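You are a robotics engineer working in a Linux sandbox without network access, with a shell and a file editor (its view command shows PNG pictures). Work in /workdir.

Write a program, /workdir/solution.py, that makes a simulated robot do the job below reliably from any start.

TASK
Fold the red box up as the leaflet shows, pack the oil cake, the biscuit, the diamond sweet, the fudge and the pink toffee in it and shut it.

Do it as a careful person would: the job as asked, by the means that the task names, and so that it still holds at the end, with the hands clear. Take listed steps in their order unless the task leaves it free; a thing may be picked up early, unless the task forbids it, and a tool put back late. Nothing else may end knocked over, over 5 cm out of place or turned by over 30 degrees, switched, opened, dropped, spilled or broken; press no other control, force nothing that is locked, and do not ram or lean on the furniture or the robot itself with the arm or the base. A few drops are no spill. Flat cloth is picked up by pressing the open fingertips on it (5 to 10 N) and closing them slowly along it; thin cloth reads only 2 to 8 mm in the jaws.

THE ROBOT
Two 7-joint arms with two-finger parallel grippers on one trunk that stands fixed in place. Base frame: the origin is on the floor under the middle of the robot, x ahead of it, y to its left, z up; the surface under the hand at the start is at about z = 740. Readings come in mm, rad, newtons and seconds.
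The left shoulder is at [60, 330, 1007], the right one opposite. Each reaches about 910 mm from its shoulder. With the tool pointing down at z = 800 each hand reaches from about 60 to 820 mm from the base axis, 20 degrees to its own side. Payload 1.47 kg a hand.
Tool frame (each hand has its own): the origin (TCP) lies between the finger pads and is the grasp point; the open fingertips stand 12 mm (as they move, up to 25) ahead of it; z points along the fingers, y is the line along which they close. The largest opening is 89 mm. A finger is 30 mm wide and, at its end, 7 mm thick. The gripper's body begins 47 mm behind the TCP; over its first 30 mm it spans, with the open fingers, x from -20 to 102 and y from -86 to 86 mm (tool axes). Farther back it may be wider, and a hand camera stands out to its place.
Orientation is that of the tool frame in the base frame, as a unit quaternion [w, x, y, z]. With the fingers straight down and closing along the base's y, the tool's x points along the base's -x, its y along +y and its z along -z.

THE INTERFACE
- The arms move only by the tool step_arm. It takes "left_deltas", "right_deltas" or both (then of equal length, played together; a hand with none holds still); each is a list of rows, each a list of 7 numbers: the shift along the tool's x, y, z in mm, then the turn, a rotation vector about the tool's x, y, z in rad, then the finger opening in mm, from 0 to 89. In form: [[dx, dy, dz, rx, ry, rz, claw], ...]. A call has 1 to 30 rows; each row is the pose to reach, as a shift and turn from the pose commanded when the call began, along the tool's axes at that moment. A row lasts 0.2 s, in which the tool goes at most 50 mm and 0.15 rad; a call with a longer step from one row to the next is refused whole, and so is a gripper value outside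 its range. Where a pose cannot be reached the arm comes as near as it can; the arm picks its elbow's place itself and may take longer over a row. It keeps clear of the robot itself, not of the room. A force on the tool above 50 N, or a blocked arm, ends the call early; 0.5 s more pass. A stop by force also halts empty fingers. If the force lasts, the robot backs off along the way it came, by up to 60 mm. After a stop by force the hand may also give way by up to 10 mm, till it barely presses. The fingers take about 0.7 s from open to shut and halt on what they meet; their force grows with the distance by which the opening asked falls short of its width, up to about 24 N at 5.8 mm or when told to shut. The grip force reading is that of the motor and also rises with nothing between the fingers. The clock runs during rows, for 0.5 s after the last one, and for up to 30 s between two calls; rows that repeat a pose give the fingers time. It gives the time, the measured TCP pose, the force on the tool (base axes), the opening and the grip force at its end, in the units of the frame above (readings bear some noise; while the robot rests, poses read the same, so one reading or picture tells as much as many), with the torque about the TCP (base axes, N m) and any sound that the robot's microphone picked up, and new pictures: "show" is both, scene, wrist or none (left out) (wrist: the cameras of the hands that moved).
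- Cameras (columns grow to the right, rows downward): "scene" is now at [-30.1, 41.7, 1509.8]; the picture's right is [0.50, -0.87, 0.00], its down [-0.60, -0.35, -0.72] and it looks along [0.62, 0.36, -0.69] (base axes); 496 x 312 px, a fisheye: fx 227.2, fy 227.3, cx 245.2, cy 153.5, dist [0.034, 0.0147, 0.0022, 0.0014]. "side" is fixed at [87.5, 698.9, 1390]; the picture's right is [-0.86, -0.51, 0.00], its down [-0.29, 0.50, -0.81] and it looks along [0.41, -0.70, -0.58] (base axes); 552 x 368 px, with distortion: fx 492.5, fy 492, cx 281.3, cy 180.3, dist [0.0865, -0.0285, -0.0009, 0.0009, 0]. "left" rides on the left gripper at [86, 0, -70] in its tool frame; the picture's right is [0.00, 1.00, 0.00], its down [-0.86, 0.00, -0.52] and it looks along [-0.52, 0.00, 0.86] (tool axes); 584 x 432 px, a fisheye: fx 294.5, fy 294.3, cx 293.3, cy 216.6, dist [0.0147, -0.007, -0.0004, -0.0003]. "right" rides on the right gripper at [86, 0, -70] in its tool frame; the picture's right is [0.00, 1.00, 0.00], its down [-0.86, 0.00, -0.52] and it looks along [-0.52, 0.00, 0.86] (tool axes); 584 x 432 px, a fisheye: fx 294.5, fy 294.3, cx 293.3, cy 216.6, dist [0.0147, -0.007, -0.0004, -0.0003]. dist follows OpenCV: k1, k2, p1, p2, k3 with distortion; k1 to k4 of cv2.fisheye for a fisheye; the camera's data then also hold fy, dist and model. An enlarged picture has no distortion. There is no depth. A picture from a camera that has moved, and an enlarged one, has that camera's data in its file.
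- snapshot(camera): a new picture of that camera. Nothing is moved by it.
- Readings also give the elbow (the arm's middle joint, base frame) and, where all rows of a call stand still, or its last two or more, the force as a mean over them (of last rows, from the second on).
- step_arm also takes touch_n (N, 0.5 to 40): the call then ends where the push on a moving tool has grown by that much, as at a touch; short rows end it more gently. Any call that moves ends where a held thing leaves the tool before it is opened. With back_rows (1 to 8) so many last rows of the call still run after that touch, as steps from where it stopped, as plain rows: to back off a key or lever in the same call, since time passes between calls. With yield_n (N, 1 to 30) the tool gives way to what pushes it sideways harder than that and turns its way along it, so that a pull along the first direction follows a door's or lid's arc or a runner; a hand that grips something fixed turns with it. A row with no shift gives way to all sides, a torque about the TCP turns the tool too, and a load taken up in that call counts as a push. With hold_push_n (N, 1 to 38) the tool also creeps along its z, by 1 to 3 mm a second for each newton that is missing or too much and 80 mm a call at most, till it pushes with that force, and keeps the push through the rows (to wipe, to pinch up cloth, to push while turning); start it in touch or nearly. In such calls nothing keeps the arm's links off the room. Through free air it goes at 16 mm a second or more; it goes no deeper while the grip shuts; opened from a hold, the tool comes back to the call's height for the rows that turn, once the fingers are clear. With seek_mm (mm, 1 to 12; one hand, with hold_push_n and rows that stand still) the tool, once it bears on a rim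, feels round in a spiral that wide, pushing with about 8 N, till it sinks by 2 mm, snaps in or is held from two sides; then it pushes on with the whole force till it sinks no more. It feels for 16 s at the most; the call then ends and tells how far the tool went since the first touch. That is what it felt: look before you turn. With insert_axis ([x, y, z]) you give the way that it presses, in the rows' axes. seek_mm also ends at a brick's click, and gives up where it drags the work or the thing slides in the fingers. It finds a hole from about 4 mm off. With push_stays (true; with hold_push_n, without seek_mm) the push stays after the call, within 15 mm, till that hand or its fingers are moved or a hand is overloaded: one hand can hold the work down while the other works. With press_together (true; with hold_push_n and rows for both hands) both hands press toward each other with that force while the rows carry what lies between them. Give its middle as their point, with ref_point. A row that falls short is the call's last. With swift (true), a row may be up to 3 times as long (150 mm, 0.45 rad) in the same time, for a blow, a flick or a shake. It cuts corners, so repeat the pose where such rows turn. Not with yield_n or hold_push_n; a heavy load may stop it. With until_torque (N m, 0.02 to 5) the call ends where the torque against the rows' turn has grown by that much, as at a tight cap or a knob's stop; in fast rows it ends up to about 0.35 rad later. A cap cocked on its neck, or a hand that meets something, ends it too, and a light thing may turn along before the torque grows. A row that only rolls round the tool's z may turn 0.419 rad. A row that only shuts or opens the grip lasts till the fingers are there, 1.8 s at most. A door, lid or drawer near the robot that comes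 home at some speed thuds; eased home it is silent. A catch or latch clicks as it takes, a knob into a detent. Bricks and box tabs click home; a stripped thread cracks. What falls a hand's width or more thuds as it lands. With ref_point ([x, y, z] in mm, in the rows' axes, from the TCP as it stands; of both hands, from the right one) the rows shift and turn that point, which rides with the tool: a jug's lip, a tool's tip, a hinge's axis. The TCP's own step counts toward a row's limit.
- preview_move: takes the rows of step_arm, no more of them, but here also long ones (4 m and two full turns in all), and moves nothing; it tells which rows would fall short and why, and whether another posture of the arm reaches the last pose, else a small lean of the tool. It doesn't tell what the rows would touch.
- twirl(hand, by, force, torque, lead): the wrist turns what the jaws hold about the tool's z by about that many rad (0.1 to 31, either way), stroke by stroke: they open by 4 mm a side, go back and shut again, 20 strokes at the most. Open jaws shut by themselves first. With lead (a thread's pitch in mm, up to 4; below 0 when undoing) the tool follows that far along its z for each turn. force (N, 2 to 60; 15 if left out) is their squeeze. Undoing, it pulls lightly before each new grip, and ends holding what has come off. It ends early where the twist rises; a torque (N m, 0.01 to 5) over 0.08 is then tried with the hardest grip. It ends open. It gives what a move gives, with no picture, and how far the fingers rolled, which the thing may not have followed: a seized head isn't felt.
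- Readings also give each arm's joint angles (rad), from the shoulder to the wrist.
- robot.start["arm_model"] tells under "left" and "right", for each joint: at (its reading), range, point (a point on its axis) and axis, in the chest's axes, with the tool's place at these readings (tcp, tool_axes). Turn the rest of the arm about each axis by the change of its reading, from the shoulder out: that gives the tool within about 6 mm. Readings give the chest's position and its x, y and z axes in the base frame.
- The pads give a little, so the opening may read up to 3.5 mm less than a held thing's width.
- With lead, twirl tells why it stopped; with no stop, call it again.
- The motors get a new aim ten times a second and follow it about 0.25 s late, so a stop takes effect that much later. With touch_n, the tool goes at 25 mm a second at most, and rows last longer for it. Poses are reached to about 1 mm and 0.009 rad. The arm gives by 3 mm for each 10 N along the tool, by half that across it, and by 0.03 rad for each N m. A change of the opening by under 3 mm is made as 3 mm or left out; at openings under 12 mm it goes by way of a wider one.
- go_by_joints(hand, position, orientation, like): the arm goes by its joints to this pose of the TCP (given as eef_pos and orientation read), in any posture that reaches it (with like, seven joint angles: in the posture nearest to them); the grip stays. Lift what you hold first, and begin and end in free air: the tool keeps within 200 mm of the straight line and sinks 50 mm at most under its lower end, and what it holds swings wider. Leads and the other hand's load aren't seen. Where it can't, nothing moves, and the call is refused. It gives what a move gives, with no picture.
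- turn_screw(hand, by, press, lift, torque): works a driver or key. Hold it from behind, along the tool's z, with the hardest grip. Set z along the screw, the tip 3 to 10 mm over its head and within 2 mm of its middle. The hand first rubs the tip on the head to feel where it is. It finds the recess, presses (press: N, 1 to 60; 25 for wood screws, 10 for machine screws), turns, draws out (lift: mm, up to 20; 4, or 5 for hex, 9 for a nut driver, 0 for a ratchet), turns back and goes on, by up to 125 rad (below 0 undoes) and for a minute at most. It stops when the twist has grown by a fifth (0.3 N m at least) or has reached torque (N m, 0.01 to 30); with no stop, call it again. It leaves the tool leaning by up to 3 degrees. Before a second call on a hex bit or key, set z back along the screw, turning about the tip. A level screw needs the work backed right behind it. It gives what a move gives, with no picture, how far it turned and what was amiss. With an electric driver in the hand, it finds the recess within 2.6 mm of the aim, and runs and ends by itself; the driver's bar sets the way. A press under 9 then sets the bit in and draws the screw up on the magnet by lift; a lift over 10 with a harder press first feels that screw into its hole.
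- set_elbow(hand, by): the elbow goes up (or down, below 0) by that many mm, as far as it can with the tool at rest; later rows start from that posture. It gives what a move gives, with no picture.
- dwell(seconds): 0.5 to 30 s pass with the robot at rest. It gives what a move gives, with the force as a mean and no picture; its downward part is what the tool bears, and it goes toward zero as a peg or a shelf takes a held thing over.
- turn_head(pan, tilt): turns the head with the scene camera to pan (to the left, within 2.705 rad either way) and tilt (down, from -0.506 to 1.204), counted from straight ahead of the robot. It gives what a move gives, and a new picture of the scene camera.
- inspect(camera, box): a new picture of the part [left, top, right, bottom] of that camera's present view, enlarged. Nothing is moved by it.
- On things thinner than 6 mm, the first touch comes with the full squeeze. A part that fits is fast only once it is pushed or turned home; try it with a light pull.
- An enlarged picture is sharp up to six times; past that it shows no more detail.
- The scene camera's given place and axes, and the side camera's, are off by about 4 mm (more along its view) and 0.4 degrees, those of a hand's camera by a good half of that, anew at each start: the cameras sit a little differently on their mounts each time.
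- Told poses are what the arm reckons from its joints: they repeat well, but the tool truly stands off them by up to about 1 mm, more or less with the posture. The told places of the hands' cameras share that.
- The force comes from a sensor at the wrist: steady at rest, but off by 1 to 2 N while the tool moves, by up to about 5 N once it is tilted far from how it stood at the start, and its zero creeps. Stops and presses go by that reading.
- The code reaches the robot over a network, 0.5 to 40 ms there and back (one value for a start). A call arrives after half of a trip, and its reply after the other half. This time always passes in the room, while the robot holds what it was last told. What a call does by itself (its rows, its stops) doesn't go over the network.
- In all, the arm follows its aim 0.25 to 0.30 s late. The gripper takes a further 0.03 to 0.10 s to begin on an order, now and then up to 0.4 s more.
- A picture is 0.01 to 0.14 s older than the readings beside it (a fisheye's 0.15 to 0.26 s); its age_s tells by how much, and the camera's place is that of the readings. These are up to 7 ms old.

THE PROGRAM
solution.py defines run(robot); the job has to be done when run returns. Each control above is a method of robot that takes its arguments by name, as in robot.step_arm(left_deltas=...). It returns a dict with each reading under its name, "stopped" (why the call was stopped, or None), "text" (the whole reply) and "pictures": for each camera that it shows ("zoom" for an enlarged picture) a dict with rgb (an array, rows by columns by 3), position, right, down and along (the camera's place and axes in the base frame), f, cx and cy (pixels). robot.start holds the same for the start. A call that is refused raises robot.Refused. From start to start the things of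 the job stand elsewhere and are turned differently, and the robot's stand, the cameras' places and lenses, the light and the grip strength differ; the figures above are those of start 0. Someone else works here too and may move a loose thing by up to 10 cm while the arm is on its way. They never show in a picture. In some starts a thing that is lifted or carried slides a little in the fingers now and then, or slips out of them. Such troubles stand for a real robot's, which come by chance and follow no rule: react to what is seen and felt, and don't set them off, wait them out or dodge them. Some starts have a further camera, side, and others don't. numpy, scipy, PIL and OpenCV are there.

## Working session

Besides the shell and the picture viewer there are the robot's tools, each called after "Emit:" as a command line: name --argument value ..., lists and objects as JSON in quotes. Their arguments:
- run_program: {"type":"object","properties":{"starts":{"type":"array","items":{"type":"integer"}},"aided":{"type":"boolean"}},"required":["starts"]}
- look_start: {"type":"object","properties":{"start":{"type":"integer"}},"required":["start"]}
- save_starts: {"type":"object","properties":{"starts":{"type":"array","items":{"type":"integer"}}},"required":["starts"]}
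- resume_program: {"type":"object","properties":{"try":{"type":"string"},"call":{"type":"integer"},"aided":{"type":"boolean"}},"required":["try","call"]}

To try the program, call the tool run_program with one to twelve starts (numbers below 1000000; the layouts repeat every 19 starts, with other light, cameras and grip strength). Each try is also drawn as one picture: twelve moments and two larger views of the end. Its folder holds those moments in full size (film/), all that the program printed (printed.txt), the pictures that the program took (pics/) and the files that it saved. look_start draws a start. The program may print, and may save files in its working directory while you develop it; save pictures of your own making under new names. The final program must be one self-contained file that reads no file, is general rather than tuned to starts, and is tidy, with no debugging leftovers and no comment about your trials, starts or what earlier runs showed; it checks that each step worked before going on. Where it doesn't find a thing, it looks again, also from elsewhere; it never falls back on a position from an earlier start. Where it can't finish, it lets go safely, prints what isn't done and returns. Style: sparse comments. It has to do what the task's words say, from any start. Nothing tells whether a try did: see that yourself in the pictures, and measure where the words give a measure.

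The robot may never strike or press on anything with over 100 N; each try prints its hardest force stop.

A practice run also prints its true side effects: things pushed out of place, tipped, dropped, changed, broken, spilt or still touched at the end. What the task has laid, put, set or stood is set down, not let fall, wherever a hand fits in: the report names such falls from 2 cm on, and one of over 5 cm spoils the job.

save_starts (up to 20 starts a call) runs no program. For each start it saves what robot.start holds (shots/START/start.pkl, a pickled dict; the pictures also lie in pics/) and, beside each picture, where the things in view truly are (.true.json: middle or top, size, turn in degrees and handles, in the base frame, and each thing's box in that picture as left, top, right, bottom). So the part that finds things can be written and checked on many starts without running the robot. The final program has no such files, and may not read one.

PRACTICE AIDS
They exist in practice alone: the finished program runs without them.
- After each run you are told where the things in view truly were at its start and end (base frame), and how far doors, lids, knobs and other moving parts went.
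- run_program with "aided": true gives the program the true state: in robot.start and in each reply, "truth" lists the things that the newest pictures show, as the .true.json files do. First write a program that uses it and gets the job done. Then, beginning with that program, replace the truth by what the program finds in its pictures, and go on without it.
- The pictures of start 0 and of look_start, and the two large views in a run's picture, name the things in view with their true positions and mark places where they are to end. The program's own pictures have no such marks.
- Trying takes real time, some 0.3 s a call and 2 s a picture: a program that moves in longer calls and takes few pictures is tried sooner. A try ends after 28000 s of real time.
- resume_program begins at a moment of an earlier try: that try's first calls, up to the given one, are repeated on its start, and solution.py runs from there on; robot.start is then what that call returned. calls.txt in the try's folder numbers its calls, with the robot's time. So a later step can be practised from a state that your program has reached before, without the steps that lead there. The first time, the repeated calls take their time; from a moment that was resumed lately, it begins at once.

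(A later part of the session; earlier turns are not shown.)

Emit:
run_program --starts '[323,330,334,335,336,337,338,339,340,341,344,349]'

```text
start 323: the program ran to its end; ended at 701 s after 323 calls; force stops 0; side effects: none; picture: runs/075_start323/film.png
truly, at the start (base frame, mm): red box middle [463.0, -102.0, 741.0], turned 172.0 degrees; oil cake middle [423.0, 190.0, 762.0], turned -88.0 degrees; red box inside top [462.0, -103.0, 743.0], turned 172.0 degrees; biscuit middle [462.0, 263.0, 756.0], turned -88.0 degrees; diamond sweet middle [505.0, 193.0, 756.0], turned -80.0 degrees; fudge middle [544.0, 266.0, 758.0], turned -4.0 degrees; pink toffee middle [587.0, 196.0, 757.0], turned -95.0 degrees; red box front wall middle [477.0, 4.0, 741.0], turned to -0.0 degrees (shut 90.0, open 0.0); red box wall top middle [481.0, 32.0, 741.0], turned to 0.0 degrees (shut 90.0, open 0.0); red box inner wall middle [485.0, 60.0, 741.0], turned to 0.0 degrees (shut 90.0, open 0.0); red box left front ear middle [583.0, -9.0, 741.0], turned to -0.0 degrees (shut 90.0, open 0.0); red box left side middle [568.0, -116.0, 741.0], turned to -0.0 degrees (shut 90.0, open 0.0); red box right front ear middle [372.0, 19.0, 741.0], turned to -0.0 degrees (shut 90.0, open 0.0); oil cup middle [496.0, 474.0, 751.0], turned 90.0 degrees; cotton wick middle [495.0, 402.0, 757.0], turned 90.0 degrees; red box right side middle [357.0, -87.0, 741.0], turned to -0.0 degrees (shut 90.0, open 0.0)
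truly, at the end (base frame, mm): red box middle [439.0, -97.0, 741.0], turned -176.0 degrees; oil cake middle [479.0, -113.0, 757.0], turned 18.0 degrees; red box inside top [439.0, -98.0, 743.0], turned -176.0 degrees; biscuit middle [454.0, -61.0, 751.0], turned 86.0 degrees; diamond sweet middle [430.0, -126.0, 751.0], turned 61.0 degrees; fudge middle [397.0, -70.0, 753.0], turned 2.0 degrees; pink toffee middle [389.0, -124.0, 752.0], turned -5.0 degrees; red box lid middle [440.0, -104.0, 789.0], turned to 94.1 degrees (shut 90.0, open 0.0); red box right lid wing middle [364.0, -106.0, 770.0], turned to 95.0 degrees (shut 90.0, open 0.0); red box right side middle [358.0, -103.0, 767.0], turned to 89.6 degrees (shut 90.0, open 0.0); red box right back ear middle [392.0, -179.0, 767.0], turned to 89.5 degrees (shut 90.0, open 0.0); red box back wall middle [445.0, -179.0, 767.0], turned to 87.6 degrees (shut 90.0, open 0.0); red box wall top middle [434.0, -18.0, 792.0], turned to 88.3 degrees (shut 90.0, open 0.0); red box right front ear middle [381.0, -22.0, 767.0], turned to 89.6 degrees (shut 90.0, open 0.0); red box lid flap middle [434.0, -27.0, 766.0], turned to 85.6 degrees (shut 90.0, open 0.0); red box inner wall middle [434.0, -22.0, 767.0], turned to 90.9 degrees (shut 90.0, open 0.0)
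truly, parts that move: red box front wall turns from 90 (shut) to 0 (open) degrees: -0 at the start, -0 to 90.6 on the way, 89.4 at the end; red box wall top turns from 90 (shut) to 0 (open) degrees: 0 at the start, 0 to 91 on the way, 88.3 at the end; red box inner wall turns from 90 (shut) to 0 (open) degrees: 0 at the start, 0 to 109.4 on the way, 90.9 at the end; red box left front ear turns from 90 (shut) to 0 (open) degrees: -0 at the start, -33.4 to 148.9 on the way, 89.6 at the end; red box left side turns from 90 (shut) to 0 (open) degrees: -0 at the start, -0 to 148.1 on the way, 89.2 at the end; red box right front ear turns from 90 (shut) to 0 (open) degrees: -0 at the start, -47.1 to 150.1 on the way, 89.6 at the end; red box right side turns from 90 (shut) to 0 (open) degrees: -0 at the start, -0 to 151.5 on the way, 89.6 at the end; red box lid flap turns from 90 (shut) to 0 (open) degrees: 0 at the start, 0 to 111 on the way, 85.6 at the end

start 330: the program ran to its end; ended at 700 s after 319 calls; force stops 0; side effects: none; picture: runs/075_start330/film.png
truly, at the start (base frame, mm): red box middle [514.0, -292.0, 741.0], turned 173.0 degrees; oil cake middle [599.0, 124.0, 762.0], turned 109.0 degrees; red box inside top [514.0, -294.0, 743.0], turned 173.0 degrees; biscuit middle [584.0, 43.0, 756.0], turned 109.0 degrees; diamond sweet middle [521.0, 97.0, 756.0], turned 117.0 degrees; fudge middle [506.0, 16.0, 758.0], turned -167.0 degrees; pink toffee middle [444.0, 70.0, 757.0], turned 102.0 degrees; cotton wick middle [445.0, 202.0, 757.0], turned 90.0 degrees; cotton wick middle [495.0, 202.0, 757.0], turned 90.0 degrees; leaf-lined board middle [533.0, 63.0, 744.0], turned 109.0 degrees; red box right front ear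 middle [420.0, -174.0, 741.0], turned to -0.0 degrees (shut 90.0, open 0.0); cotton wick middle [545.0, 202.0, 757.0], turned 90.0 degrees; red box right side middle [408.0, -280.0, 741.0], turned to -0.0 degrees (shut 90.0, open 0.0); oil cup middle [492.0, 274.0, 751.0], turned 90.0 degrees; red box front wall middle [526.0, -186.0, 741.0], turned to -0.0 degrees (shut 90.0, open 0.0); cotton wick middle [595.0, 202.0, 757.0], turned 90.0 degrees
truly, at the end (base frame, mm): red box middle [441.0, -180.0, 741.0], turned -180.0 degrees; oil cake middle [481.0, -197.0, 757.0], turned -149.0 degrees; red box inside top [441.0, -182.0, 743.0], turned -180.0 degrees; biscuit middle [460.0, -145.0, 751.0], turned -81.0 degrees; diamond sweet middle [431.0, -206.0, 751.0], turned -122.0 degrees; fudge middle [400.0, -150.0, 753.0], turned -2.0 degrees; pink toffee middle [392.0, -209.0, 752.0], turned -180.0 degrees; red box lid middle [441.0, -187.0, 789.0], turned to 94.4 degrees (shut 90.0, open 0.0); red box right lid wing middle [365.0, -185.0, 769.0], turned to 94.1 degrees (shut 90.0, open 0.0); red box right side middle [359.0, -180.0, 767.0], turned to 89.8 degrees (shut 90.0, open 0.0); red box right back ear middle [387.0, -258.0, 767.0], turned to 89.4 degrees (shut 90.0, open 0.0); red box back wall middle [441.0, -263.0, 767.0], turned to 87.6 degrees (shut 90.0, open 0.0); red box wall top middle [441.0, -101.0, 792.0], turned to 84.2 degrees (shut 90.0, open 0.0); red box right front ear middle [388.0, -102.0, 767.0], turned to 89.6 degrees (shut 90.0, open 0.0); red box lid flap middle [441.0, -110.0, 766.0], turned to 85.4 degrees (shut 90.0, open 0.0); red box inner wall middle [441.0, -105.0, 768.0], turned to 94.9 degrees (shut 90.0, open 0.0)
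truly, parts that move: red box right front ear turns from 90 (shut) to 0 (open) degrees: -0 at the start, -35.3 to 150.9 on the way, 89.6 at the end; red box right side turns from 90 (shut) to 0 (open) degrees: -0 at the start, -0 to 148.5 on the way, 89.8 at the end; red box front wall turns from 90 (shut) to 0 (open) degrees: -0 at the start, -0 to 90.6 on the way, 89.5 at the end; red box wall top turns from 90 (shut) to 0 (open) degrees: -0 at the start, -0 to 86 on the way, 84.2 at the end; red box inner wall turns from 90 (shut) to 0 (open) degrees: 0 at the start, 0 to 108.6 on the way, 94.9 at the end; red box right back ear turns from 90 (shut) to 0 (open) degrees: 0 at the start, -35.2 to 155 on the way, 89.4 at the end; red box right lid wing turns from 90 (shut) to 0 (open) degrees: 0 at the start, 0 to 158.7 on the way, 94.1 at the end; red box lid turns from 90 (shut) to 0 (open) degrees: 0 at the start, -0.8 to 94.4 on the way, 94.4 at the end

start 334: the program ran to its end; ended at 800 s after 369 calls; force stops 0; side effects: none; picture: runs/075_start334/film.png
truly, at the start (base frame, mm): red box middle [430.0, -10.0, 741.0], turned -114.0 degrees; oil cake middle [540.0, 309.0, 762.0], turned 103.0 degrees; red box inside top [432.0, -11.0, 743.0], turned -114.0 degrees; biscuit middle [516.0, 229.0, 756.0], turned 103.0 degrees; diamond sweet middle [460.0, 291.0, 756.0], turned 111.0 degrees; fudge middle [436.0, 211.0, 758.0], turned -173.0 degrees; pink toffee middle [380.0, 273.0, 757.0], turned 96.0 degrees; red box back wall middle [527.0, -54.0, 741.0], turned to -0.0 degrees (shut 90.0, open 0.0); cotton wick middle [395.0, 402.0, 757.0], turned 90.0 degrees; cotton wick middle [445.0, 402.0, 757.0], turned 90.0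 degrees; oil cup middle [442.0, 474.0, 751.0], turned 90.0 degrees; red box left back ear middle [570.0, 44.0, 741.0], turned to 0.0 degrees (shut 90.0, open 0.0); cotton wick middle [495.0, 402.0, 757.0], turned 90.0 degrees; red box left side middle [473.0, 87.0, 741.0], turned to -0.0 degrees (shut 90.0, open 0.0); red box lid middle [620.0, -95.0, 741.0], turned to 0.0 degrees (shut 90.0, open 0.0); oil cup middle [390.0, 550.0, 751.0], turned 90.0 degrees
truly, at the end (base frame, mm): red box middle [462.0, -82.0, 741.0], turned -180.0 degrees; oil cake middle [502.0, -96.0, 757.0], turned -156.0 degrees; red box inside top [462.0, -84.0, 743.0], turned -180.0 degrees; biscuit middle [482.0, -42.0, 751.0], turned -90.0 degrees; diamond sweet middle [456.0, -102.0, 751.0], turned -123.0 degrees; fudge middle [424.0, -45.0, 753.0], turned 176.0 degrees; pink toffee middle [415.0, -111.0, 752.0], turned -180.0 degrees; red box lid middle [462.0, -89.0, 790.0], turned to 93.3 degrees (shut 90.0, open 0.0); red box right lid wing middle [386.0, -87.0, 771.0], turned to 93.9 degrees (shut 90.0, open 0.0); red box right side middle [380.0, -82.0, 767.0], turned to 89.4 degrees (shut 90.0, open 0.0); red box right back ear middle [408.0, -161.0, 767.0], turned to 89.4 degrees (shut 90.0, open 0.0); red box back wall middle [462.0, -165.0, 767.0], turned to 87.5 degrees (shut 90.0, open 0.0); red box wall top middle [461.0, -3.0, 792.0], turned to 87.6 degrees (shut 90.0, open 0.0); red box right front ear middle [409.0, -4.0, 767.0], turned to 89.6 degrees (shut 90.0, open 0.0); red box lid flap middle [461.0, -12.0, 769.0], turned to 86.4 degrees (shut 90.0, open 0.0); red box inner wall middle [461.0, -7.0, 767.0], turned to 91.5 degrees (shut 90.0, open 0.0)
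truly, parts that move: red box back wall turns from 90 (shut) to 0 (open) degrees: -0 at the start, -0 to 90.5 on the way, 87.5 at the end; red box left back ear turns from 90 (shut) to 0 (open) degrees: 0 at the start, -27.9 to 150 on the way, 89.4 at the end; red box left side turns from 90 (shut) to 0 (open) degrees: -0 at the start, -0 to 146.8 on the way, 89.2 at the end; red box lid turns from 90 (shut) to 0 (open) degrees: 0 at the start, -0.1 to 93.3 on the way, 93.3 at the end; red box left lid wing turns from 90 (shut) to 0 (open) degrees: 0 at the start, 0 to 161.1 on the way, 95.4 at the end; red box right back ear turns from 90 (shut) to 0 (open) degrees: 0 at the start, -45.2 to 149.8 on the way, 89.4 at the end; red box right side turns from 90 (shut) to 0 (open) degrees: -0 at the start, -0 to 151 on the way, 89.4 at the end; red box front wall turns from 90 (shut) to 0 (open) degrees: -0 at the start, -0 to 90.6 on the way, 89.4 at the end

start 335: the program ran to its end; ended at 731 s after 333 calls; force stops 0; side effects: none; picture: runs/075_start335/film.png
truly, at the start (base frame, mm): red box middle [376.0, -167.0, 741.0], turned -100.0 degrees; oil cake middle [387.0, 79.0, 762.0], turned -106.0 degrees; red box inside top [378.0, -167.0, 743.0], turned -100.0 degrees; biscuit middle [446.0, 137.0, 756.0], turned -106.0 degrees; diamond sweet middle [466.0, 57.0, 756.0], turned -98.0 degrees; fudge middle [525.0, 115.0, 758.0], turned -22.0 degrees; pink toffee middle [545.0, 35.0, 757.0], turned -113.0 degrees; cotton wick middle [495.0, 252.0, 757.0], turned 90.0 degrees; cotton wick middle [545.0, 252.0, 757.0], turned 90.0 degrees; cotton wick middle [445.0, 252.0, 757.0], turned 90.0 degrees; cotton wick middle [595.0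, 252.0, 757.0], turned 90.0 degrees; leaf-lined board middle [476.0, 92.0, 744.0], turned -106.0 degrees; cotton wick middle [395.0, 252.0, 757.0], turned 90.0 degrees; oil cup middle [546.0, 324.0, 751.0], turned 90.0 degrees; oil cup middle [442.0, 324.0, 751.0], turned 90.0 degrees; red box back wall middle [481.0, -185.0, 741.0], turned to -0.0 degrees (shut 90.0, open 0.0)
truly, at the end (base frame, mm): red box middle [450.0, -137.0, 741.0], turned -179.0 degrees; oil cake middle [492.0, -153.0, 757.0], turned -4.0 degrees; red box inside top [450.0, -138.0, 743.0], turned -179.0 degrees; biscuit middle [469.0, -100.0, 751.0], turned 65.0 degrees; diamond sweet middle [443.0, -163.0, 751.0], turned 58.0 degrees; fudge middle [411.0, -107.0, 753.0], turned -1.0 degrees; pink toffee middle [403.0, -165.0, 752.0], turned 1.0 degrees; red box lid middle [451.0, -143.0, 791.0], turned to 92.3 degrees (shut 90.0, open 0.0); red box right lid wing middle [374.0, -141.0, 772.0], turned to 92.7 degrees (shut 90.0, open 0.0); red box right side middle [369.0, -137.0, 767.0], turned to 89.3 degrees (shut 90.0, open 0.0); red box right back ear middle [397.0, -215.0, 767.0], turned to 89.4 degrees (shut 90.0, open 0.0); red box back wall middle [451.0, -219.0, 767.0], turned to 87.9 degrees (shut 90.0, open 0.0); red box wall top middle [450.0, -58.0, 792.0], turned to 87.4 degrees (shut 90.0, open 0.0); red box right front ear middle [397.0, -59.0, 767.0], turned to 89.6 degrees (shut 90.0, open 0.0); red box lid flap middle [450.0, -66.0, 770.0], turned to 87.5 degrees (shut 90.0, open 0.0); red box inner wall middle [450.0, -62.0, 767.0], turned to 91.8 degrees (shut 90.0, open 0.0)
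truly, parts that move: red box back wall turns from 90 (shut) to 0 (open) degrees: -0 at the start, -0 to 90.5 on the way, 87.9 at the end; red box right side turns from 90 (shut) to 0 (open) degrees: 0 at the start, 0 to 149.2 on the way, 89.3 at the end; red box right back ear turns from 90 (shut) to 0 (open) degrees: 0 at the start, -38.3 to 151.6 on the way, 89.4 at the end; red box left side turns from 90 (shut) to 0 (open) degrees: -0 at the start, -0 to 147 on the way, 89.1 at the end; red box left back ear turns from 90 (shut) to 0 (open) degrees: 0 at the start, -28.7 to 150.2 on the way, 89.4 at the end; red box lid turns from 90 (shut) to 0 (open) degrees: 0 at the start, -0.7 to 92.3 on the way, 92.3 at the end; red box front wall turns from 90 (shut) to 0 (open) degrees: -0 at the start, -0 to 90.6 on the way, 89.4 at the end; red box left front ear turns from 90 (shut) to 0 (open) degrees: -0 at the start, -28.7 to 149.9 on the way, 89.6 at the end

start 336: the program ran to its end; ended at 724 s after 331 calls; force stops 0; side effects: none; picture: runs/075_start336/film.png
truly, at the start (base frame, mm): red box middle [402.0, -33.0, 741.0], turned -98.0 degrees; oil cake middle [599.0, 198.0, 762.0], turned 68.0 degrees; red box inside top [404.0, -33.0, 743.0], turned -98.0 degrees; biscuit middle [534.0, 147.0, 756.0], turned 68.0 degrees; diamond sweet middle [523.0, 229.0, 756.0], turned 76.0 degrees; fudge middle [458.0, 177.0, 758.0], turned 152.0 degrees; pink toffee middle [447.0, 259.0, 757.0], turned 61.0 degrees; red box back wall middle [508.0, -47.0, 741.0], turned to -0.0 degrees (shut 90.0, open 0.0); bulbous stem middle [340.0, 780.0, 768.0], turned 90.0 degrees; red box right back ear middle [493.0, -153.0, 741.0], turned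 to 0.0 degrees (shut 90.0, open 0.0); red box left back ear middle [522.0, 58.0, 741.0], turned to 0.0 degrees (shut 90.0, open 0.0); red box right side middle [388.0, -139.0, 741.0], turned to -0.0 degrees (shut 90.0, open 0.0); red box left side middle [417.0, 73.0, 741.0], turned to -0.0 degrees (shut 90.0, open 0.0); red box lid middle [609.0, -61.0, 741.0], turned to 0.0 degrees (shut 90.0, open 0.0); lamp foot middle [440.0, 640.0, 831.0], turned 90.0 degrees; red box front wall middle [296.0, -18.0, 741.0], turned to -0.0 degrees (shut 90.0, open 0.0)
truly, at the end (base frame, mm): red box middle [450.0, -125.0, 741.0], turned -180.0 degrees; oil cake middle [491.0, -142.0, 757.0], turned 169.0 degrees; red box inside top [450.0, -127.0, 743.0], turned -180.0 degrees; biscuit middle [470.0, -89.0, 751.0], turned -123.0 degrees; diamond sweet middle [443.0, -151.0, 751.0], turned -123.0 degrees; fudge middle [411.0, -96.0, 753.0], turned 178.0 degrees; pink toffee middle [402.0, -153.0, 752.0], turned -180.0 degrees; red box lid middle [450.0, -132.0, 791.0], turned to 92.8 degrees (shut 90.0, open 0.0); red box right lid wing middle [374.0, -129.0, 772.0], turned to 92.2 degrees (shut 90.0, open 0.0); red box right side middle [368.0, -125.0, 767.0], turned to 89.4 degrees (shut 90.0, open 0.0); red box right back ear middle [397.0, -203.0, 767.0], turned to 89.4 degrees (shut 90.0, open 0.0); red box back wall middle [450.0, -208.0, 767.0], turned to 87.5 degrees (shut 90.0, open 0.0); red box wall top middle [450.0, -46.0, 792.0], turned to 87.4 degrees (shut 90.0, open 0.0); red box right front ear middle [398.0, -47.0, 767.0], turned to 89.6 degrees (shut 90.0, open 0.0); red box lid flap middle [450.0, -55.0, 770.0], turned to 86.9 degrees (shut 90.0, open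 0.0); red box inner wall middle [450.0, -50.0, 767.0], turned to 91.8 degrees (shut 90.0, open 0.0)
truly, parts that move: red box back wall turns from 90 (shut) to 0 (open) degrees: -0 at the start, -0.1 to 90.5 on the way, 87.5 at the end; red box right back ear turns from 90 (shut) to 0 (open) degrees: 0 at the start, -42 to 153.2 on the way, 89.4 at the end; red box left back ear turns from 90 (shut) to 0 (open) degrees: 0 at the start, -27.9 to 152 on the way, 89.4 at the end; red box right side turns from 90 (shut) to 0 (open) degrees: -0 at the start, -0 to 150.2 on the way, 89.4 at the end; red box left side turns from 90 (shut) to 0 (open) degrees: -0 at the start, -0 to 146.8 on the way, 89.8 at the end; red box lid turns from 90 (shut) to 0 (open) degrees: 0 at the start, -0.9 to 92.8 on the way, 92.8 at the end; red box front wall turns from 90 (shut) to 0 (open) degrees: -0 at the start, -0 to 90.6 on the way, 89.4 at the end; red box right lid wing turns from 90 (shut) to 0 (open) degrees: 0 at the start, 0 to 155 on the way, 92.2 at the end

start 337: the program ran to its end; ended at 700 s after 318 calls; force stops 0; side effects: none; picture: runs/075_start337/film.png
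truly, at the start (base frame, mm): red box middle [522.0, -128.0, 741.0], turned 170.0 degrees; oil cake middle [601.0, 210.0, 762.0], turned 91.0 degrees; red box inside top [522.0, -130.0, 743.0], turned 170.0 degrees; biscuit middle [562.0, 137.0, 756.0], turned 91.0 degrees; diamond sweet middle [519.0, 208.0, 756.0], turned 99.0 degrees; fudge middle [480.0, 135.0, 758.0], turned 175.0 degrees; pink toffee middle [437.0, 206.0, 757.0], turned 84.0 degrees; red box right side middle [417.0, -109.0, 741.0], turned to -0.0 degrees (shut 90.0, open 0.0); cotton wick middle [495.0, 302.0, 757.0], turned 90.0 degrees; cotton wick middle [445.0, 302.0, 757.0], turned 90.0 degrees; oil cup middle [442.0, 374.0, 751.0], turned 90.0 degrees; cotton wick middle [545.0, 302.0, 757.0], turned 90.0 degrees; cotton wick middle [395.0, 302.0, 757.0], turned 90.0 degrees; oil cup middle [546.0, 374.0, 751.0], turned 90.0 degrees; red box right back ear middle [399.0, -214.0, 741.0], turned to 0.0 degrees (shut 90.0, open 0.0); red box back wall middle [504.0, -233.0, 741.0], turned to -0.0 degrees (shut 90.0, open 0.0)
truly, at the end (base frame, mm): red box middle [449.0, -132.0, 741.0], turned -180.0 degrees; oil cake middle [488.0, -149.0, 757.0], turned -167.0 degrees; red box inside top [449.0, -133.0, 743.0], turned -180.0 degrees; biscuit middle [469.0, -96.0, 751.0], turned -99.0 degrees; diamond sweet middle [441.0, -159.0, 751.0], turned -123.0 degrees; fudge middle [409.0, -102.0, 753.0], turned 178.0 degrees; pink toffee middle [400.0, -160.0, 752.0], turned -180.0 degrees; red box lid middle [449.0, -139.0, 790.0], turned to 93.7 degrees (shut 90.0, open 0.0); red box right lid wing middle [373.0, -136.0, 770.0], turned to 94.4 degrees (shut 90.0, open 0.0); red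 box right side middle [367.0, -132.0, 767.0], turned to 89.5 degrees (shut 90.0, open 0.0); red box right back ear middle [395.0, -210.0, 767.0], turned to 89.4 degrees (shut 90.0, open 0.0); red box back wall middle [449.0, -214.0, 767.0], turned to 87.6 degrees (shut 90.0, open 0.0); red box wall top middle [449.0, -53.0, 792.0], turned to 86.5 degrees (shut 90.0, open 0.0); red box right front ear middle [396.0, -53.0, 767.0], turned to 89.6 degrees (shut 90.0, open 0.0); red box lid flap middle [449.0, -61.0, 767.0], turned to 86.0 degrees (shut 90.0, open 0.0); red box inner wall middle [449.0, -57.0, 767.0], turned to 92.7 degrees (shut 90.0, open 0.0)
truly, parts that move: red box right side turns from 90 (shut) to 0 (open) degrees: -0 at the start, -0 to 150.8 on the way, 89.5 at the end; red box right back ear turns from 90 (shut) to 0 (open) degrees: 0 at the start, -44.6 to 151.6 on the way, 89.4 at the end; red box back wall turns from 90 (shut) to 0 (open) degrees: -0 at the start, -0.1 to 90.5 on the way, 87.6 at the end; red box right front ear turns from 90 (shut) to 0 (open) degrees: -0 at the start, -44.7 to 149.2 on the way, 89.6 at the end; red box front wall turns from 90 (shut) to 0 (open) degrees: -0 at the start, -0 to 90.6 on the way, 89.4 at the end; red box wall top turns from 90 (shut) to 0 (open) degrees: -0 at the start, -0 to 88.5 on the way, 86.5 at the end; red box left side turns from 90 (shut) to 0 (open) degrees: -0 at the start, -0 to 147.7 on the way, 89.1 at the end; red box lid flap turns from 90 (shut) to 0 (open) degrees: 0 at the start, -0.2 to 111.1 on the way, 86 at the end

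start 338: the program ran to its end; ended at 688 s after 317 calls; force stops 0; side effects: none; picture: runs/075_start338/film.png
truly, at the start (base frame, mm): red box middle [509.0, -204.0, 742.0], turned 167.0 degrees; oil cake middle [456.0, 61.0, 762.0], turned -73.0 degrees; red box inside top [508.0, -206.0, 743.0], turned 167.0 degrees; biscuit middle [475.0, 142.0, 756.0], turned -73.0 degrees; diamond sweet middle [535.0, 85.0, 756.0], turned -65.0 degrees; fudge middle [554.0, 165.0, 758.0], turned 11.0 degrees; pink toffee middle [614.0, 108.0, 757.0], turned -80.0 degrees; red box left back ear middle [589.0, -331.0, 742.0], turned to 0.0 degrees (shut 90.0, open 0.0); red box back wall middle [485.0, -309.0, 742.0], turned to -0.2 degrees (shut 90.0, open 0.0); red box left side middle [613.0, -227.0, 742.0], turned to 0.0 degrees (shut 90.0, open 0.0); leaf-lined board middle [525.0, 119.0, 744.0], turned -73.0 degrees; red box left lid wing middle [557.0, -432.0, 742.0], turned to -0.0 degrees (shut 90.0, open 0.0); red box lid middle [463.0, -408.0, 742.0], turned to 0.5 degrees (shut 90.0, open 0.0); cotton wick middle [445.0, 302.0, 757.0], turned 90.0 degrees; cotton wick middle [395.0, 302.0, 757.0], turned 90.0 degrees; cotton wick middle [495.0, 302.0, 757.0], turned 90.0 degrees
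truly, at the end (base frame, mm): red box middle [448.0, -131.0, 741.0], turned -180.0 degrees; oil cake middle [489.0, -148.0, 757.0], turned 28.0 degrees; red box inside top [448.0, -133.0, 743.0], turned -180.0 degrees; biscuit middle [468.0, -95.0, 751.0], turned 96.0 degrees; diamond sweet middle [441.0, -157.0, 751.0], turned 58.0 degrees; fudge middle [409.0, -101.0, 753.0], turned 179.0 degrees; pink toffee middle [401.0, -159.0, 752.0], turned 1.0 degrees; red box lid middle [448.0, -138.0, 789.0], turned to 94.2 degrees (shut 90.0, open 0.0); red box right lid wing middle [372.0, -135.0, 770.0], turned to 95.0 degrees (shut 90.0, open 0.0); red box right side middle [366.0, -131.0, 767.0], turned to 89.6 degrees (shut 90.0, open 0.0); red box right back ear middle [394.0, -209.0, 767.0], turned to 89.4 degrees (shut 90.0, open 0.0); red box back wall middle [448.0, -214.0, 767.0], turned to 87.6 degrees (shut 90.0, open 0.0); red box wall top middle [448.0, -52.0, 792.0], turned to 86.8 degrees (shut 90.0, open 0.0); red box right front ear middle [395.0, -53.0, 767.0], turned to 89.6 degrees (shut 90.0, open 0.0); red box lid flap middle [448.0, -61.0, 766.0], turned to 85.6 degrees (shut 90.0, open 0.0); red box inner wall middle [448.0, -56.0, 767.0], turned to 92.4 degrees (shut 90.0, open 0.0)
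truly, parts that move: red box left back ear turns from 90 (shut) to 0 (open) degrees: 0 at the start, -27.9 to 151.5 on the way, 89.5 at the end; red box back wall turns from 90 (shut) to 0 (open) degrees: -0.2 at the start, -0.2 to 90.5 on the way, 87.6 at the end; red box left side turns from 90 (shut) to 0 (open) degrees: 0 at the start, 0 to 146.8 on the way, 89.1 at the end; red box left lid wing turns from 90 (shut) to 0 (open) degrees: -0 at the start, -0.1 to 162.2 on the way, 96.5 at the end; red box lid turns from 90 (shut) to 0 (open) degrees: 0.5 at the start, -0.8 to 94.2 on the way, 94.2 at the end; red box right back ear turns from 90 (shut) to 0 (open) degrees: 0 at the start, -36.6 to 153 on the way, 89.4 at the end; red box left front ear turns from 90 (shut) to 0 (open) degrees: 0.3 at the start, -27.9 to 149.1 on the way, 89.6 at the end; red box right lid wing turns from 90 (shut) to 0 (open) degrees: -0 at the start, -0.3 to 160 on the way, 95 at the end

start 339: the program ran to its end; ended at 729 s after 339 calls; force stops 0; side effects: none; picture: runs/075_start339/film.png
truly, at the start (base frame, mm): red box middle [577.0, -217.0, 741.0], turned -165.0 degrees; oil cake middle [680.0, 157.0, 762.0], turned 80.0 degrees; red box inside top [578.0, -219.0, 743.0], turned -165.0 degrees; biscuit middle [627.0, 94.0, 756.0], turned 80.0 degrees; diamond sweet middle [599.0, 172.0, 756.0], turned 88.0 degrees; fudge middle [546.0, 108.0, 758.0], turned 164.0 degrees; pink toffee middle [518.0, 186.0, 757.0], turned 73.0 degrees; red box right side middle [474.0, -246.0, 741.0], turned to -0.0 degrees (shut 90.0, open 0.0); red box back wall middle [606.0, -320.0, 741.0], turned to -0.0 degrees (shut 90.0, open 0.0); red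 box right back ear middle [503.0, -348.0, 741.0], turned to 0.0 degrees (shut 90.0, open 0.0); red box front wall middle [549.0, -114.0, 741.0], turned to -0.0 degrees (shut 90.0, open 0.0); red box left side middle [680.0, -189.0, 741.0], turned to -0.0 degrees (shut 90.0, open 0.0); red box right front ear middle [446.0, -142.0, 741.0], turned to -0.0 degrees (shut 90.0, open 0.0); red box left back ear middle [708.0, -292.0, 741.0], turned to 0.0 degrees (shut 90.0, open 0.0); red box wall top middle [542.0, -87.0, 741.0], turned to -0.0 degrees (shut 90.0, open 0.0); red box lid middle [632.0, -418.0, 741.0], turned to 0.0 degrees (shut 90.0, open 0.0)
truly, at the end (base frame, mm): red box middle [450.0, -132.0, 741.0], turned 180.0 degrees; oil cake middle [488.0, -151.0, 757.0], turned -178.0 degrees; red box inside top [450.0, -133.0, 743.0], turned 180.0 degrees; biscuit middle [469.0, -97.0, 751.0], turned -112.0 degrees; diamond sweet middle [442.0, -160.0, 751.0], turned -122.0 degrees; fudge middle [410.0, -102.0, 753.0], turned 178.0 degrees; pink toffee middle [401.0, -160.0, 752.0], turned -180.0 degrees; red box lid middle [450.0, -139.0, 790.0], turned to 93.3 degrees (shut 90.0, open 0.0); red box right lid wing middle [374.0, -136.0, 771.0], turned to 94.6 degrees (shut 90.0, open 0.0); red box right side middle [368.0, -132.0, 767.0], turned to 89.4 degrees (shut 90.0, open 0.0); red box right back ear middle [396.0, -210.0, 767.0], turned to 89.4 degrees (shut 90.0, open 0.0); red box back wall middle [450.0, -214.0, 767.0], turned to 87.5 degrees (shut 90.0, open 0.0); red box wall top middle [450.0, -53.0, 792.0], turned to 86.7 degrees (shut 90.0, open 0.0); red box right front ear middle [397.0, -53.0, 767.0], turned to 89.6 degrees (shut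 90.0, open 0.0); red box lid flap middle [450.0, -62.0, 769.0], turned to 86.4 degrees (shut 90.0, open 0.0); red box inner wall middle [450.0, -57.0, 767.0], turned to 92.5 degrees (shut 90.0, open 0.0)
truly, parts that move: red box right side turns from 90 (shut) to 0 (open) degrees: -0 at the start, -0 to 149.2 on the way, 89.4 at the end; red box back wall turns from 90 (shut) to 0 (open) degrees: -0 at the start, -0 to 90.5 on the way, 87.5 at the end; red box right back ear turns from 90 (shut) to 0 (open) degrees: 0 at the start, -38.1 to 152.1 on the way, 89.4 at the end; red box front wall turns from 90 (shut) to 0 (open) degrees: -0 at the start, -0 to 90.6 on the way, 89.4 at the end; red box left side turns from 90 (shut) to 0 (open) degrees: -0 at the start, -0 to 146.8 on the way, 89.1 at the end; red box right front ear turns from 90 (shut) to 0 (open) degrees: -0 at the start, -38.2 to 150.5 on the way, 89.6 at the end; red box left back ear turns from 90 (shut) to 0 (open) degrees: 0 at the start, -27.9 to 152.1 on the way, 89.4 at the end; red box wall top turns from 90 (shut) to 0 (open) degrees: -0 at the start, -0 to 89.1 on the way, 86.7 at the end

start 340: the program ran to its end; ended at 736 s after 337 calls; force stops 0; side effects: none; picture: runs/075_start340/film.png
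truly, at the start (base frame, mm): red box middle [381.0, -149.0, 741.0], turned -83.0 degrees; oil cake middle [380.0, 39.0, 762.0], turned -72.0 degrees; red box inside top [383.0, -149.0, 743.0], turned -83.0 degrees; biscuit middle [396.0, 120.0, 756.0], turned -72.0 degrees; diamond sweet middle [458.0, 65.0, 756.0], turned -64.0 degrees; fudge middle [474.0, 146.0, 758.0], turned 12.0 degrees; pink toffee middle [535.0, 90.0, 757.0], turned -79.0 degrees; cotton wick middle [495.0, 252.0, 757.0], turned 90.0 degrees; cotton wick middle [445.0, 252.0, 757.0], turned 90.0 degrees; cotton wick middle [545.0, 252.0, 757.0], turned 90.0 degrees; oil cup middle [442.0, 324.0, 751.0], turned 90.0 degrees; cotton wick middle [395.0, 252.0, 757.0], turned 90.0 degrees; oil cup middle [546.0, 324.0, 751.0], turned 90.0 degrees; cotton wick middle [595.0, 252.0, 757.0], turned 90.0 degrees; red box back wall middle [487.0, -136.0, 741.0], turned to -0.0 degrees (shut 90.0, open 0.0); oil cup middle [494.0, 400.0, 751.0], turned 90.0 degrees
truly, at the end (base frame, mm): red box middle [450.0, -150.0, 741.0], turned -180.0 degrees; oil cake middle [489.0, -168.0, 757.0], turned 30.0 degrees; red box inside top [450.0, -152.0, 743.0], turned -180.0 degrees; biscuit middle [469.0, -116.0, 751.0], turned 97.0 degrees; diamond sweet middle [442.0, -177.0, 751.0], turned 57.0 degrees; fudge middle [411.0, -121.0, 753.0], turned 178.0 degrees; pink toffee middle [402.0, -179.0, 752.0], turned 1.0 degrees; red box lid middle [450.0, -156.0, 791.0], turned to 91.6 degrees (shut 90.0, open 0.0); red box right lid wing middle [374.0, -153.0, 772.0], turned to 93.6 degrees (shut 90.0, open 0.0); red box right side middle [368.0, -150.0, 767.0], turned to 89.2 degrees (shut 90.0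, open 0.0); red box right back ear middle [396.0, -229.0, 767.0], turned to 89.5 degrees (shut 90.0, open 0.0); red box back wall middle [450.0, -232.0, 767.0], turned to 88.5 degrees (shut 90.0, open 0.0); red box wall top middle [450.0, -72.0, 792.0], turned to 86.7 degrees (shut 90.0, open 0.0); red box right front ear middle [397.0, -72.0, 767.0], turned to 89.6 degrees (shut 90.0, open 0.0); red box lid flap middle [450.0, -79.0, 771.0], turned to 88.3 degrees (shut 90.0, open 0.0); red box inner wall middle [450.0, -75.0, 767.0], turned to 92.4 degrees (shut 90.0, open 0.0)
truly, parts that move: red box back wall turns from 90 (shut) to 0 (open) degrees: -0 at the start, -0.1 to 90.5 on the way, 88.5 at the end; red box left back ear turns from 90 (shut) to 0 (open) degrees: 0 at the start, -29.9 to 150.4 on the way, 89.5 at the end; red box right back ear turns from 90 (shut) to 0 (open) degrees: 0 at the start, -34.7 to 151.4 on the way, 89.5 at the end; red box left side turns from 90 (shut) to 0 (open) degrees: 0 at the start, 0 to 147.3 on the way, 89.1 at the end; red box right side turns from 90 (shut) to 0 (open) degrees: -0 at the start, -0 to 148.4 on the way, 89.2 at the end; red box lid turns from 90 (shut) to 0 (open) degrees: 0 at the start, -0.8 to 91.6 on the way, 91.6 at the end; red box front wall turns from 90 (shut) to 0 (open) degrees: -0 at the start, -0 to 90.6 on the way, 89.4 at the end; red box left lid wing turns from 90 (shut) to 0 (open) degrees: 0 at the start, 0 to 158.1 on the way, 94 at the end

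start 341: the program ran to its end; ended at 748 s after 344 calls; force stops 0; side effects: none; picture: runs/075_start341/film.png
truly, at the start (base frame, mm): red box middle [385.0, -151.0, 741.0], turned -115.0 degrees; oil cake middle [395.0, 141.0, 762.0], turned -112.0 degrees; red box inside top [387.0, -151.0, 743.0], turned -115.0 degrees; biscuit middle [461.0, 193.0, 756.0], turned -112.0 degrees; diamond sweet middle [471.0, 111.0, 756.0], turned -104.0 degrees; fudge middle [537.0, 162.0, 758.0], turned -28.0 degrees; pink toffee middle [547.0, 80.0, 757.0], turned -119.0 degrees; leaf-lined board middle [485.0, 144.0, 744.0], turned -112.0 degrees; cotton wick middle [495.0, 302.0, 757.0], turned 90.0 degrees; cotton wick middle [445.0, 302.0, 757.0], turned 90.0 degrees; cotton wick middle [545.0, 302.0, 757.0], turned 90.0 degrees; cotton wick middle [395.0, 302.0, 757.0], turned 90.0 degrees; cotton wick middle [345.0, 302.0, 757.0], turned 90.0 degrees; oil cup middle [496.0, 374.0, 751.0], turned 90.0 degrees; oil cup middle [392.0, 374.0, 751.0], turned 90.0 degrees; red box back wall middle [482.0, -196.0, 741.0], turned to -0.0 degrees (shut 90.0, open 0.0)
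truly, at the end (base frame, mm): red box middle [452.0, -132.0, 741.0], turned -180.0 degrees; oil cake middle [492.0, -150.0, 757.0], turned -11.0 degrees; red box inside top [452.0, -134.0, 743.0], turned -180.0 degrees; biscuit middle [471.0, -99.0, 751.0], turned 62.0 degrees; diamond sweet middle [448.0, -157.0, 751.0], turned 58.0 degrees; fudge middle [414.0, -102.0, 753.0], turned -1.0 degrees; pink toffee middle [405.0, -160.0, 752.0], turned 1.0 degrees; red box lid middle [452.0, -139.0, 789.0], turned to 93.7 degrees (shut 90.0, open 0.0); red box right lid wing middle [376.0, -137.0, 770.0], turned to 94.0 degrees (shut 90.0, open 0.0); red box right side middle [370.0, -133.0, 767.0], turned to 89.8 degrees (shut 90.0, open 0.0); red box right back ear middle [398.0, -211.0, 767.0], turned to 89.5 degrees (shut 90.0, open 0.0); red box back wall middle [452.0, -215.0, 767.0], turned to 88.2 degrees (shut 90.0, open 0.0); red box wall top middle [451.0, -54.0, 792.0], turned to 86.9 degrees (shut 90.0, open 0.0); red box right front ear middle [399.0, -54.0, 767.0], turned to 89.6 degrees (shut 90.0, open 0.0); red box lid flap middle [451.0, -62.0, 766.0], turned to 86.2 degrees (shut 90.0, open 0.0); red box inner wall middle [451.0, -58.0, 767.0], turned to 92.3 degrees (shut 90.0, open 0.0)
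truly, parts that move: red box back wall turns from 90 (shut) to 0 (open) degrees: -0 at the start, -0 to 90.5 on the way, 88.2 at the end; red box left side turns from 90 (shut) to 0 (open) degrees: -0 at the start, -0 to 147 on the way, 89.1 at the end; red box left back ear turns from 90 (shut) to 0 (open) degrees: 0 at the start, -28.7 to 151.9 on the way, 89.5 at the end; red box right side turns from 90 (shut) to 0 (open) degrees: -0 at the start, -0 to 150.6 on the way, 89.8 at the end; red box front wall turns from 90 (shut) to 0 (open) degrees: -0 at the start, -0 to 90.6 on the way, 89.4 at the end; red box wall top turns from 90 (shut) to 0 (open) degrees: -0 at the start, -0 to 89.2 on the way, 86.9 at the end; red box inner wall turns from 90 (shut) to 0 (open) degrees: 0 at the start, 0 to 108.7 on the way, 92.3 at the end; red box left front ear turns from 90 (shut) to 0 (open) degrees: -0 at the start, -28.8 to 148.3 on the way, 89.6 at the end

start 344: the program ran to its end; ended at 699 s after 320 calls; force stops 0; side effects: none; picture: runs/075_start344/film.png
truly, at the start (base frame, mm): red box middle [536.0, -229.0, 741.0], turned -166.0 degrees; oil cake middle [587.0, 89.0, 762.0], turned 80.0 degrees; red box inside top [536.0, -231.0, 743.0], turned -166.0 degrees; biscuit middle [535.0, 25.0, 756.0], turned 80.0 degrees; diamond sweet middle [507.0, 103.0, 756.0], turned 88.0 degrees; fudge middle [454.0, 39.0, 758.0], turned 164.0 degrees; pink toffee middle [426.0, 117.0, 757.0], turned 73.0 degrees; red box right front ear middle [407.0, -150.0, 741.0], turned to -0.0 degrees (shut 90.0, open 0.0); red box right side middle [432.0, -254.0, 741.0], turned to -0.0 degrees (shut 90.0, open 0.0); red box front wall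 middle [511.0, -125.0, 741.0], turned to -0.0 degrees (shut 90.0, open 0.0); red box wall top middle [504.0, -98.0, 741.0], turned to -0.0 degrees (shut 90.0, open 0.0); red box inner wall middle [497.0, -71.0, 741.0], turned to 0.0 degrees (shut 90.0, open 0.0); cotton wick middle [395.0, 252.0, 757.0], turned 90.0 degrees; cotton wick middle [445.0, 252.0, 757.0], turned 90.0 degrees; cotton wick middle [345.0, 252.0, 757.0], turned 90.0 degrees; cotton wick middle [495.0, 252.0, 757.0], turned 90.0 degrees
truly, at the end (base frame, mm): red box middle [451.0, -161.0, 741.0], turned -180.0 degrees; oil cake middle [493.0, -179.0, 757.0], turned -178.0 degrees; red box inside top [451.0, -163.0, 743.0], turned -180.0 degrees; biscuit middle [471.0, -129.0, 751.0], turned -110.0 degrees; diamond sweet middle [444.0, -189.0, 751.0], turned -122.0 degrees; fudge middle [412.0, -133.0, 753.0], turned 179.0 degrees; pink toffee middle [404.0, -190.0, 752.0], turned -179.0 degrees; red box lid middle [451.0, -168.0, 789.0], turned to 94.2 degrees (shut 90.0, open 0.0); red box right lid wing middle [374.0, -166.0, 770.0], turned to 92.1 degrees (shut 90.0, open 0.0); red box right side middle [369.0, -162.0, 767.0], turned to 89.6 degrees (shut 90.0, open 0.0); red box right back ear middle [398.0, -240.0, 767.0], turned to 89.4 degrees (shut 90.0, open 0.0); red box back wall middle [451.0, -244.0, 767.0], turned to 87.6 degrees (shut 90.0, open 0.0); red box wall top middle [450.0, -83.0, 792.0], turned to 85.1 degrees (shut 90.0, open 0.0); red box right front ear middle [397.0, -83.0, 767.0], turned to 89.6 degrees (shut 90.0, open 0.0); red box lid flap middle [450.0, -91.0, 766.0], turned to 85.5 degrees (shut 90.0, open 0.0); red box inner wall middle [450.0, -86.0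, 767.0], turned to 94.0 degrees (shut 90.0, open 0.0)
truly, parts that move: red box right front ear turns from 90 (shut) to 0 (open) degrees: -0 at the start, -30.5 to 149.7 on the way, 89.6 at the end; red box right side turns from 90 (shut) to 0 (open) degrees: -0 at the start, -0 to 147.4 on the way, 89.6 at the end; red box front wall turns from 90 (shut) to 0 (open) degrees: -0 at the start, -0 to 90.6 on the way, 89.4 at the end; red box wall top turns from 90 (shut) to 0 (open) degrees: -0 at the start, -0 to 87.1 on the way, 85.1 at the end; red box inner wall turns from 90 (shut) to 0 (open) degrees: 0 at the start, 0 to 109 on the way, 94 at the end; red box right back ear turns from 90 (shut) to 0 (open) degrees: 0 at the start, -30.4 to 152.8 on the way, 89.4 at the end; red box right lid wing turns from 90 (shut) to 0 (open) degrees: 0 at the start, 0 to 155.2 on the way, 92.1 at the end; red box back wall turns from 90 (shut) to 0 (open) degrees: -0 at the start, -0 to 90.5 on the way, 87.6 at the end

start 349: the program ran to its end; ended at 713 s after 329 calls; force stops 0; side effects: none; picture: runs/075_start349/film.png
truly, at the start (base frame, mm): red box middle [514.0, -292.0, 741.0], turned 173.0 degrees; oil cake middle [599.0, 124.0, 762.0], turned 109.0 degrees; red box inside top [514.0, -294.0, 743.0], turned 173.0 degrees; biscuit middle [584.0, 43.0, 756.0], turned 109.0 degrees; diamond sweet middle [521.0, 97.0, 756.0], turned 117.0 degrees; fudge middle [506.0, 16.0, 758.0], turned -167.0 degrees; pink toffee middle [444.0, 70.0, 757.0], turned 102.0 degrees; red box front wall middle [526.0, -186.0, 741.0], turned to -0.0 degrees (shut 90.0, open 0.0); red box wall top middle [529.0, -158.0, 741.0], turned to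 -0.0 degrees (shut 90.0, open 0.0); red box left side middle [620.0, -305.0, 741.0], turned to -0.0 degrees (shut 90.0, open 0.0); red box left front ear middle [632.0, -198.0, 741.0], turned to -0.0 degrees (shut 90.0, open 0.0); red box inner wall middle [533.0, -130.0, 741.0], turned to 0.0 degrees (shut 90.0, open 0.0); red box right side middle [408.0, -280.0, 741.0], turned to -0.0 degrees (shut 90.0, open 0.0); red box right front ear middle [420.0, -174.0, 741.0], turned to -0.0 degrees (shut 90.0, open 0.0); red box back wall middle [502.0, -399.0, 741.0], turned to -0.0 degrees (shut 90.0, open 0.0); cotton wick middle [445.0, 202.0, 757.0], turned 90.0 degrees
truly, at the end (base frame, mm): red box middle [440.0, -173.0, 741.0], turned 180.0 degrees; oil cake middle [478.0, -192.0, 757.0], turned -150.0 degrees; red box inside top [440.0, -175.0, 743.0], turned 180.0 degrees; biscuit middle [459.0, -140.0, 751.0], turned -82.0 degrees; diamond sweet middle [433.0, -200.0, 751.0], turned -123.0 degrees; fudge middle [400.0, -143.0, 753.0], turned -2.0 degrees; pink toffee middle [391.0, -201.0, 752.0], turned -180.0 degrees; red box lid middle [440.0, -180.0, 790.0], turned to 93.5 degrees (shut 90.0, open 0.0); red box right lid wing middle [364.0, -177.0, 770.0], turned to 94.1 degrees (shut 90.0, open 0.0); red box right side middle [358.0, -173.0, 767.0], turned to 89.5 degrees (shut 90.0, open 0.0); red box right back ear middle [386.0, -252.0, 767.0], turned to 89.4 degrees (shut 90.0, open 0.0); red box back wall middle [439.0, -256.0, 767.0], turned to 87.8 degrees (shut 90.0, open 0.0); red box wall top middle [440.0, -95.0, 792.0], turned to 85.3 degrees (shut 90.0, open 0.0); red box right front ear middle [388.0, -95.0, 767.0], turned to 89.6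 degrees (shut 90.0, open 0.0); red box lid flap middle [440.0, -103.0, 767.0], turned to 86.2 degrees (shut 90.0, open 0.0); red box inner wall middle [440.0, -99.0, 767.0], turned to 93.9 degrees (shut 90.0, open 0.0)
truly, parts that move: red box front wall turns from 90 (shut) to 0 (open) degrees: -0 at the start, -0 to 90.6 on the way, 89.4 at the end; red box wall top turns from 90 (shut) to 0 (open) degrees: -0 at the start, -0 to 86.9 on the way, 85.3 at the end; red box left side turns from 90 (shut) to 0 (open) degrees: -0 at the start, -0 to 148.1 on the way, 89.8 at the end; red box left front ear turns from 90 (shut) to 0 (open) degrees: -0 at the start, -33.5 to 149.4 on the way, 89.6 at the end; red box inner wall turns from 90 (shut) to 0 (open) degrees: 0 at the start, 0 to 109.1 on the way, 93.9 at the end; red box right side turns from 90 (shut) to 0 (open) degrees: -0 at the start, -0 to 146.7 on the way, 89.5 at the end; red box right front ear turns from 90 (shut) to 0 (open) degrees: -0 at the start, -27.9 to 148.9 on the way, 89.6 at the end; red box back wall turns from 90 (shut) to 0 (open) degrees: -0 at the start, -0.1 to 90.5 on the way, 87.8 at the end
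```

```bash
cd /workdir; cp solution.py good_v2.py; cat runs/075_*/printed.txt; python3 - <<'E'
from PIL import Image
import glob
W=Image.new('RGB',(4*400,3*300))
for i,d in enumerate(sorted(glob.glob('runs/075_*'))):
    f=sorted(glob.glob(d+'/pics/*_left.png'))[-1]
    im=Image.open(f).convert('RGB').crop((100,0,500,300)); W.paste(im,((i%4)*400,(i//4)*300))
W.save('/tmp/a.png')
E
```

```text
(no output)
```

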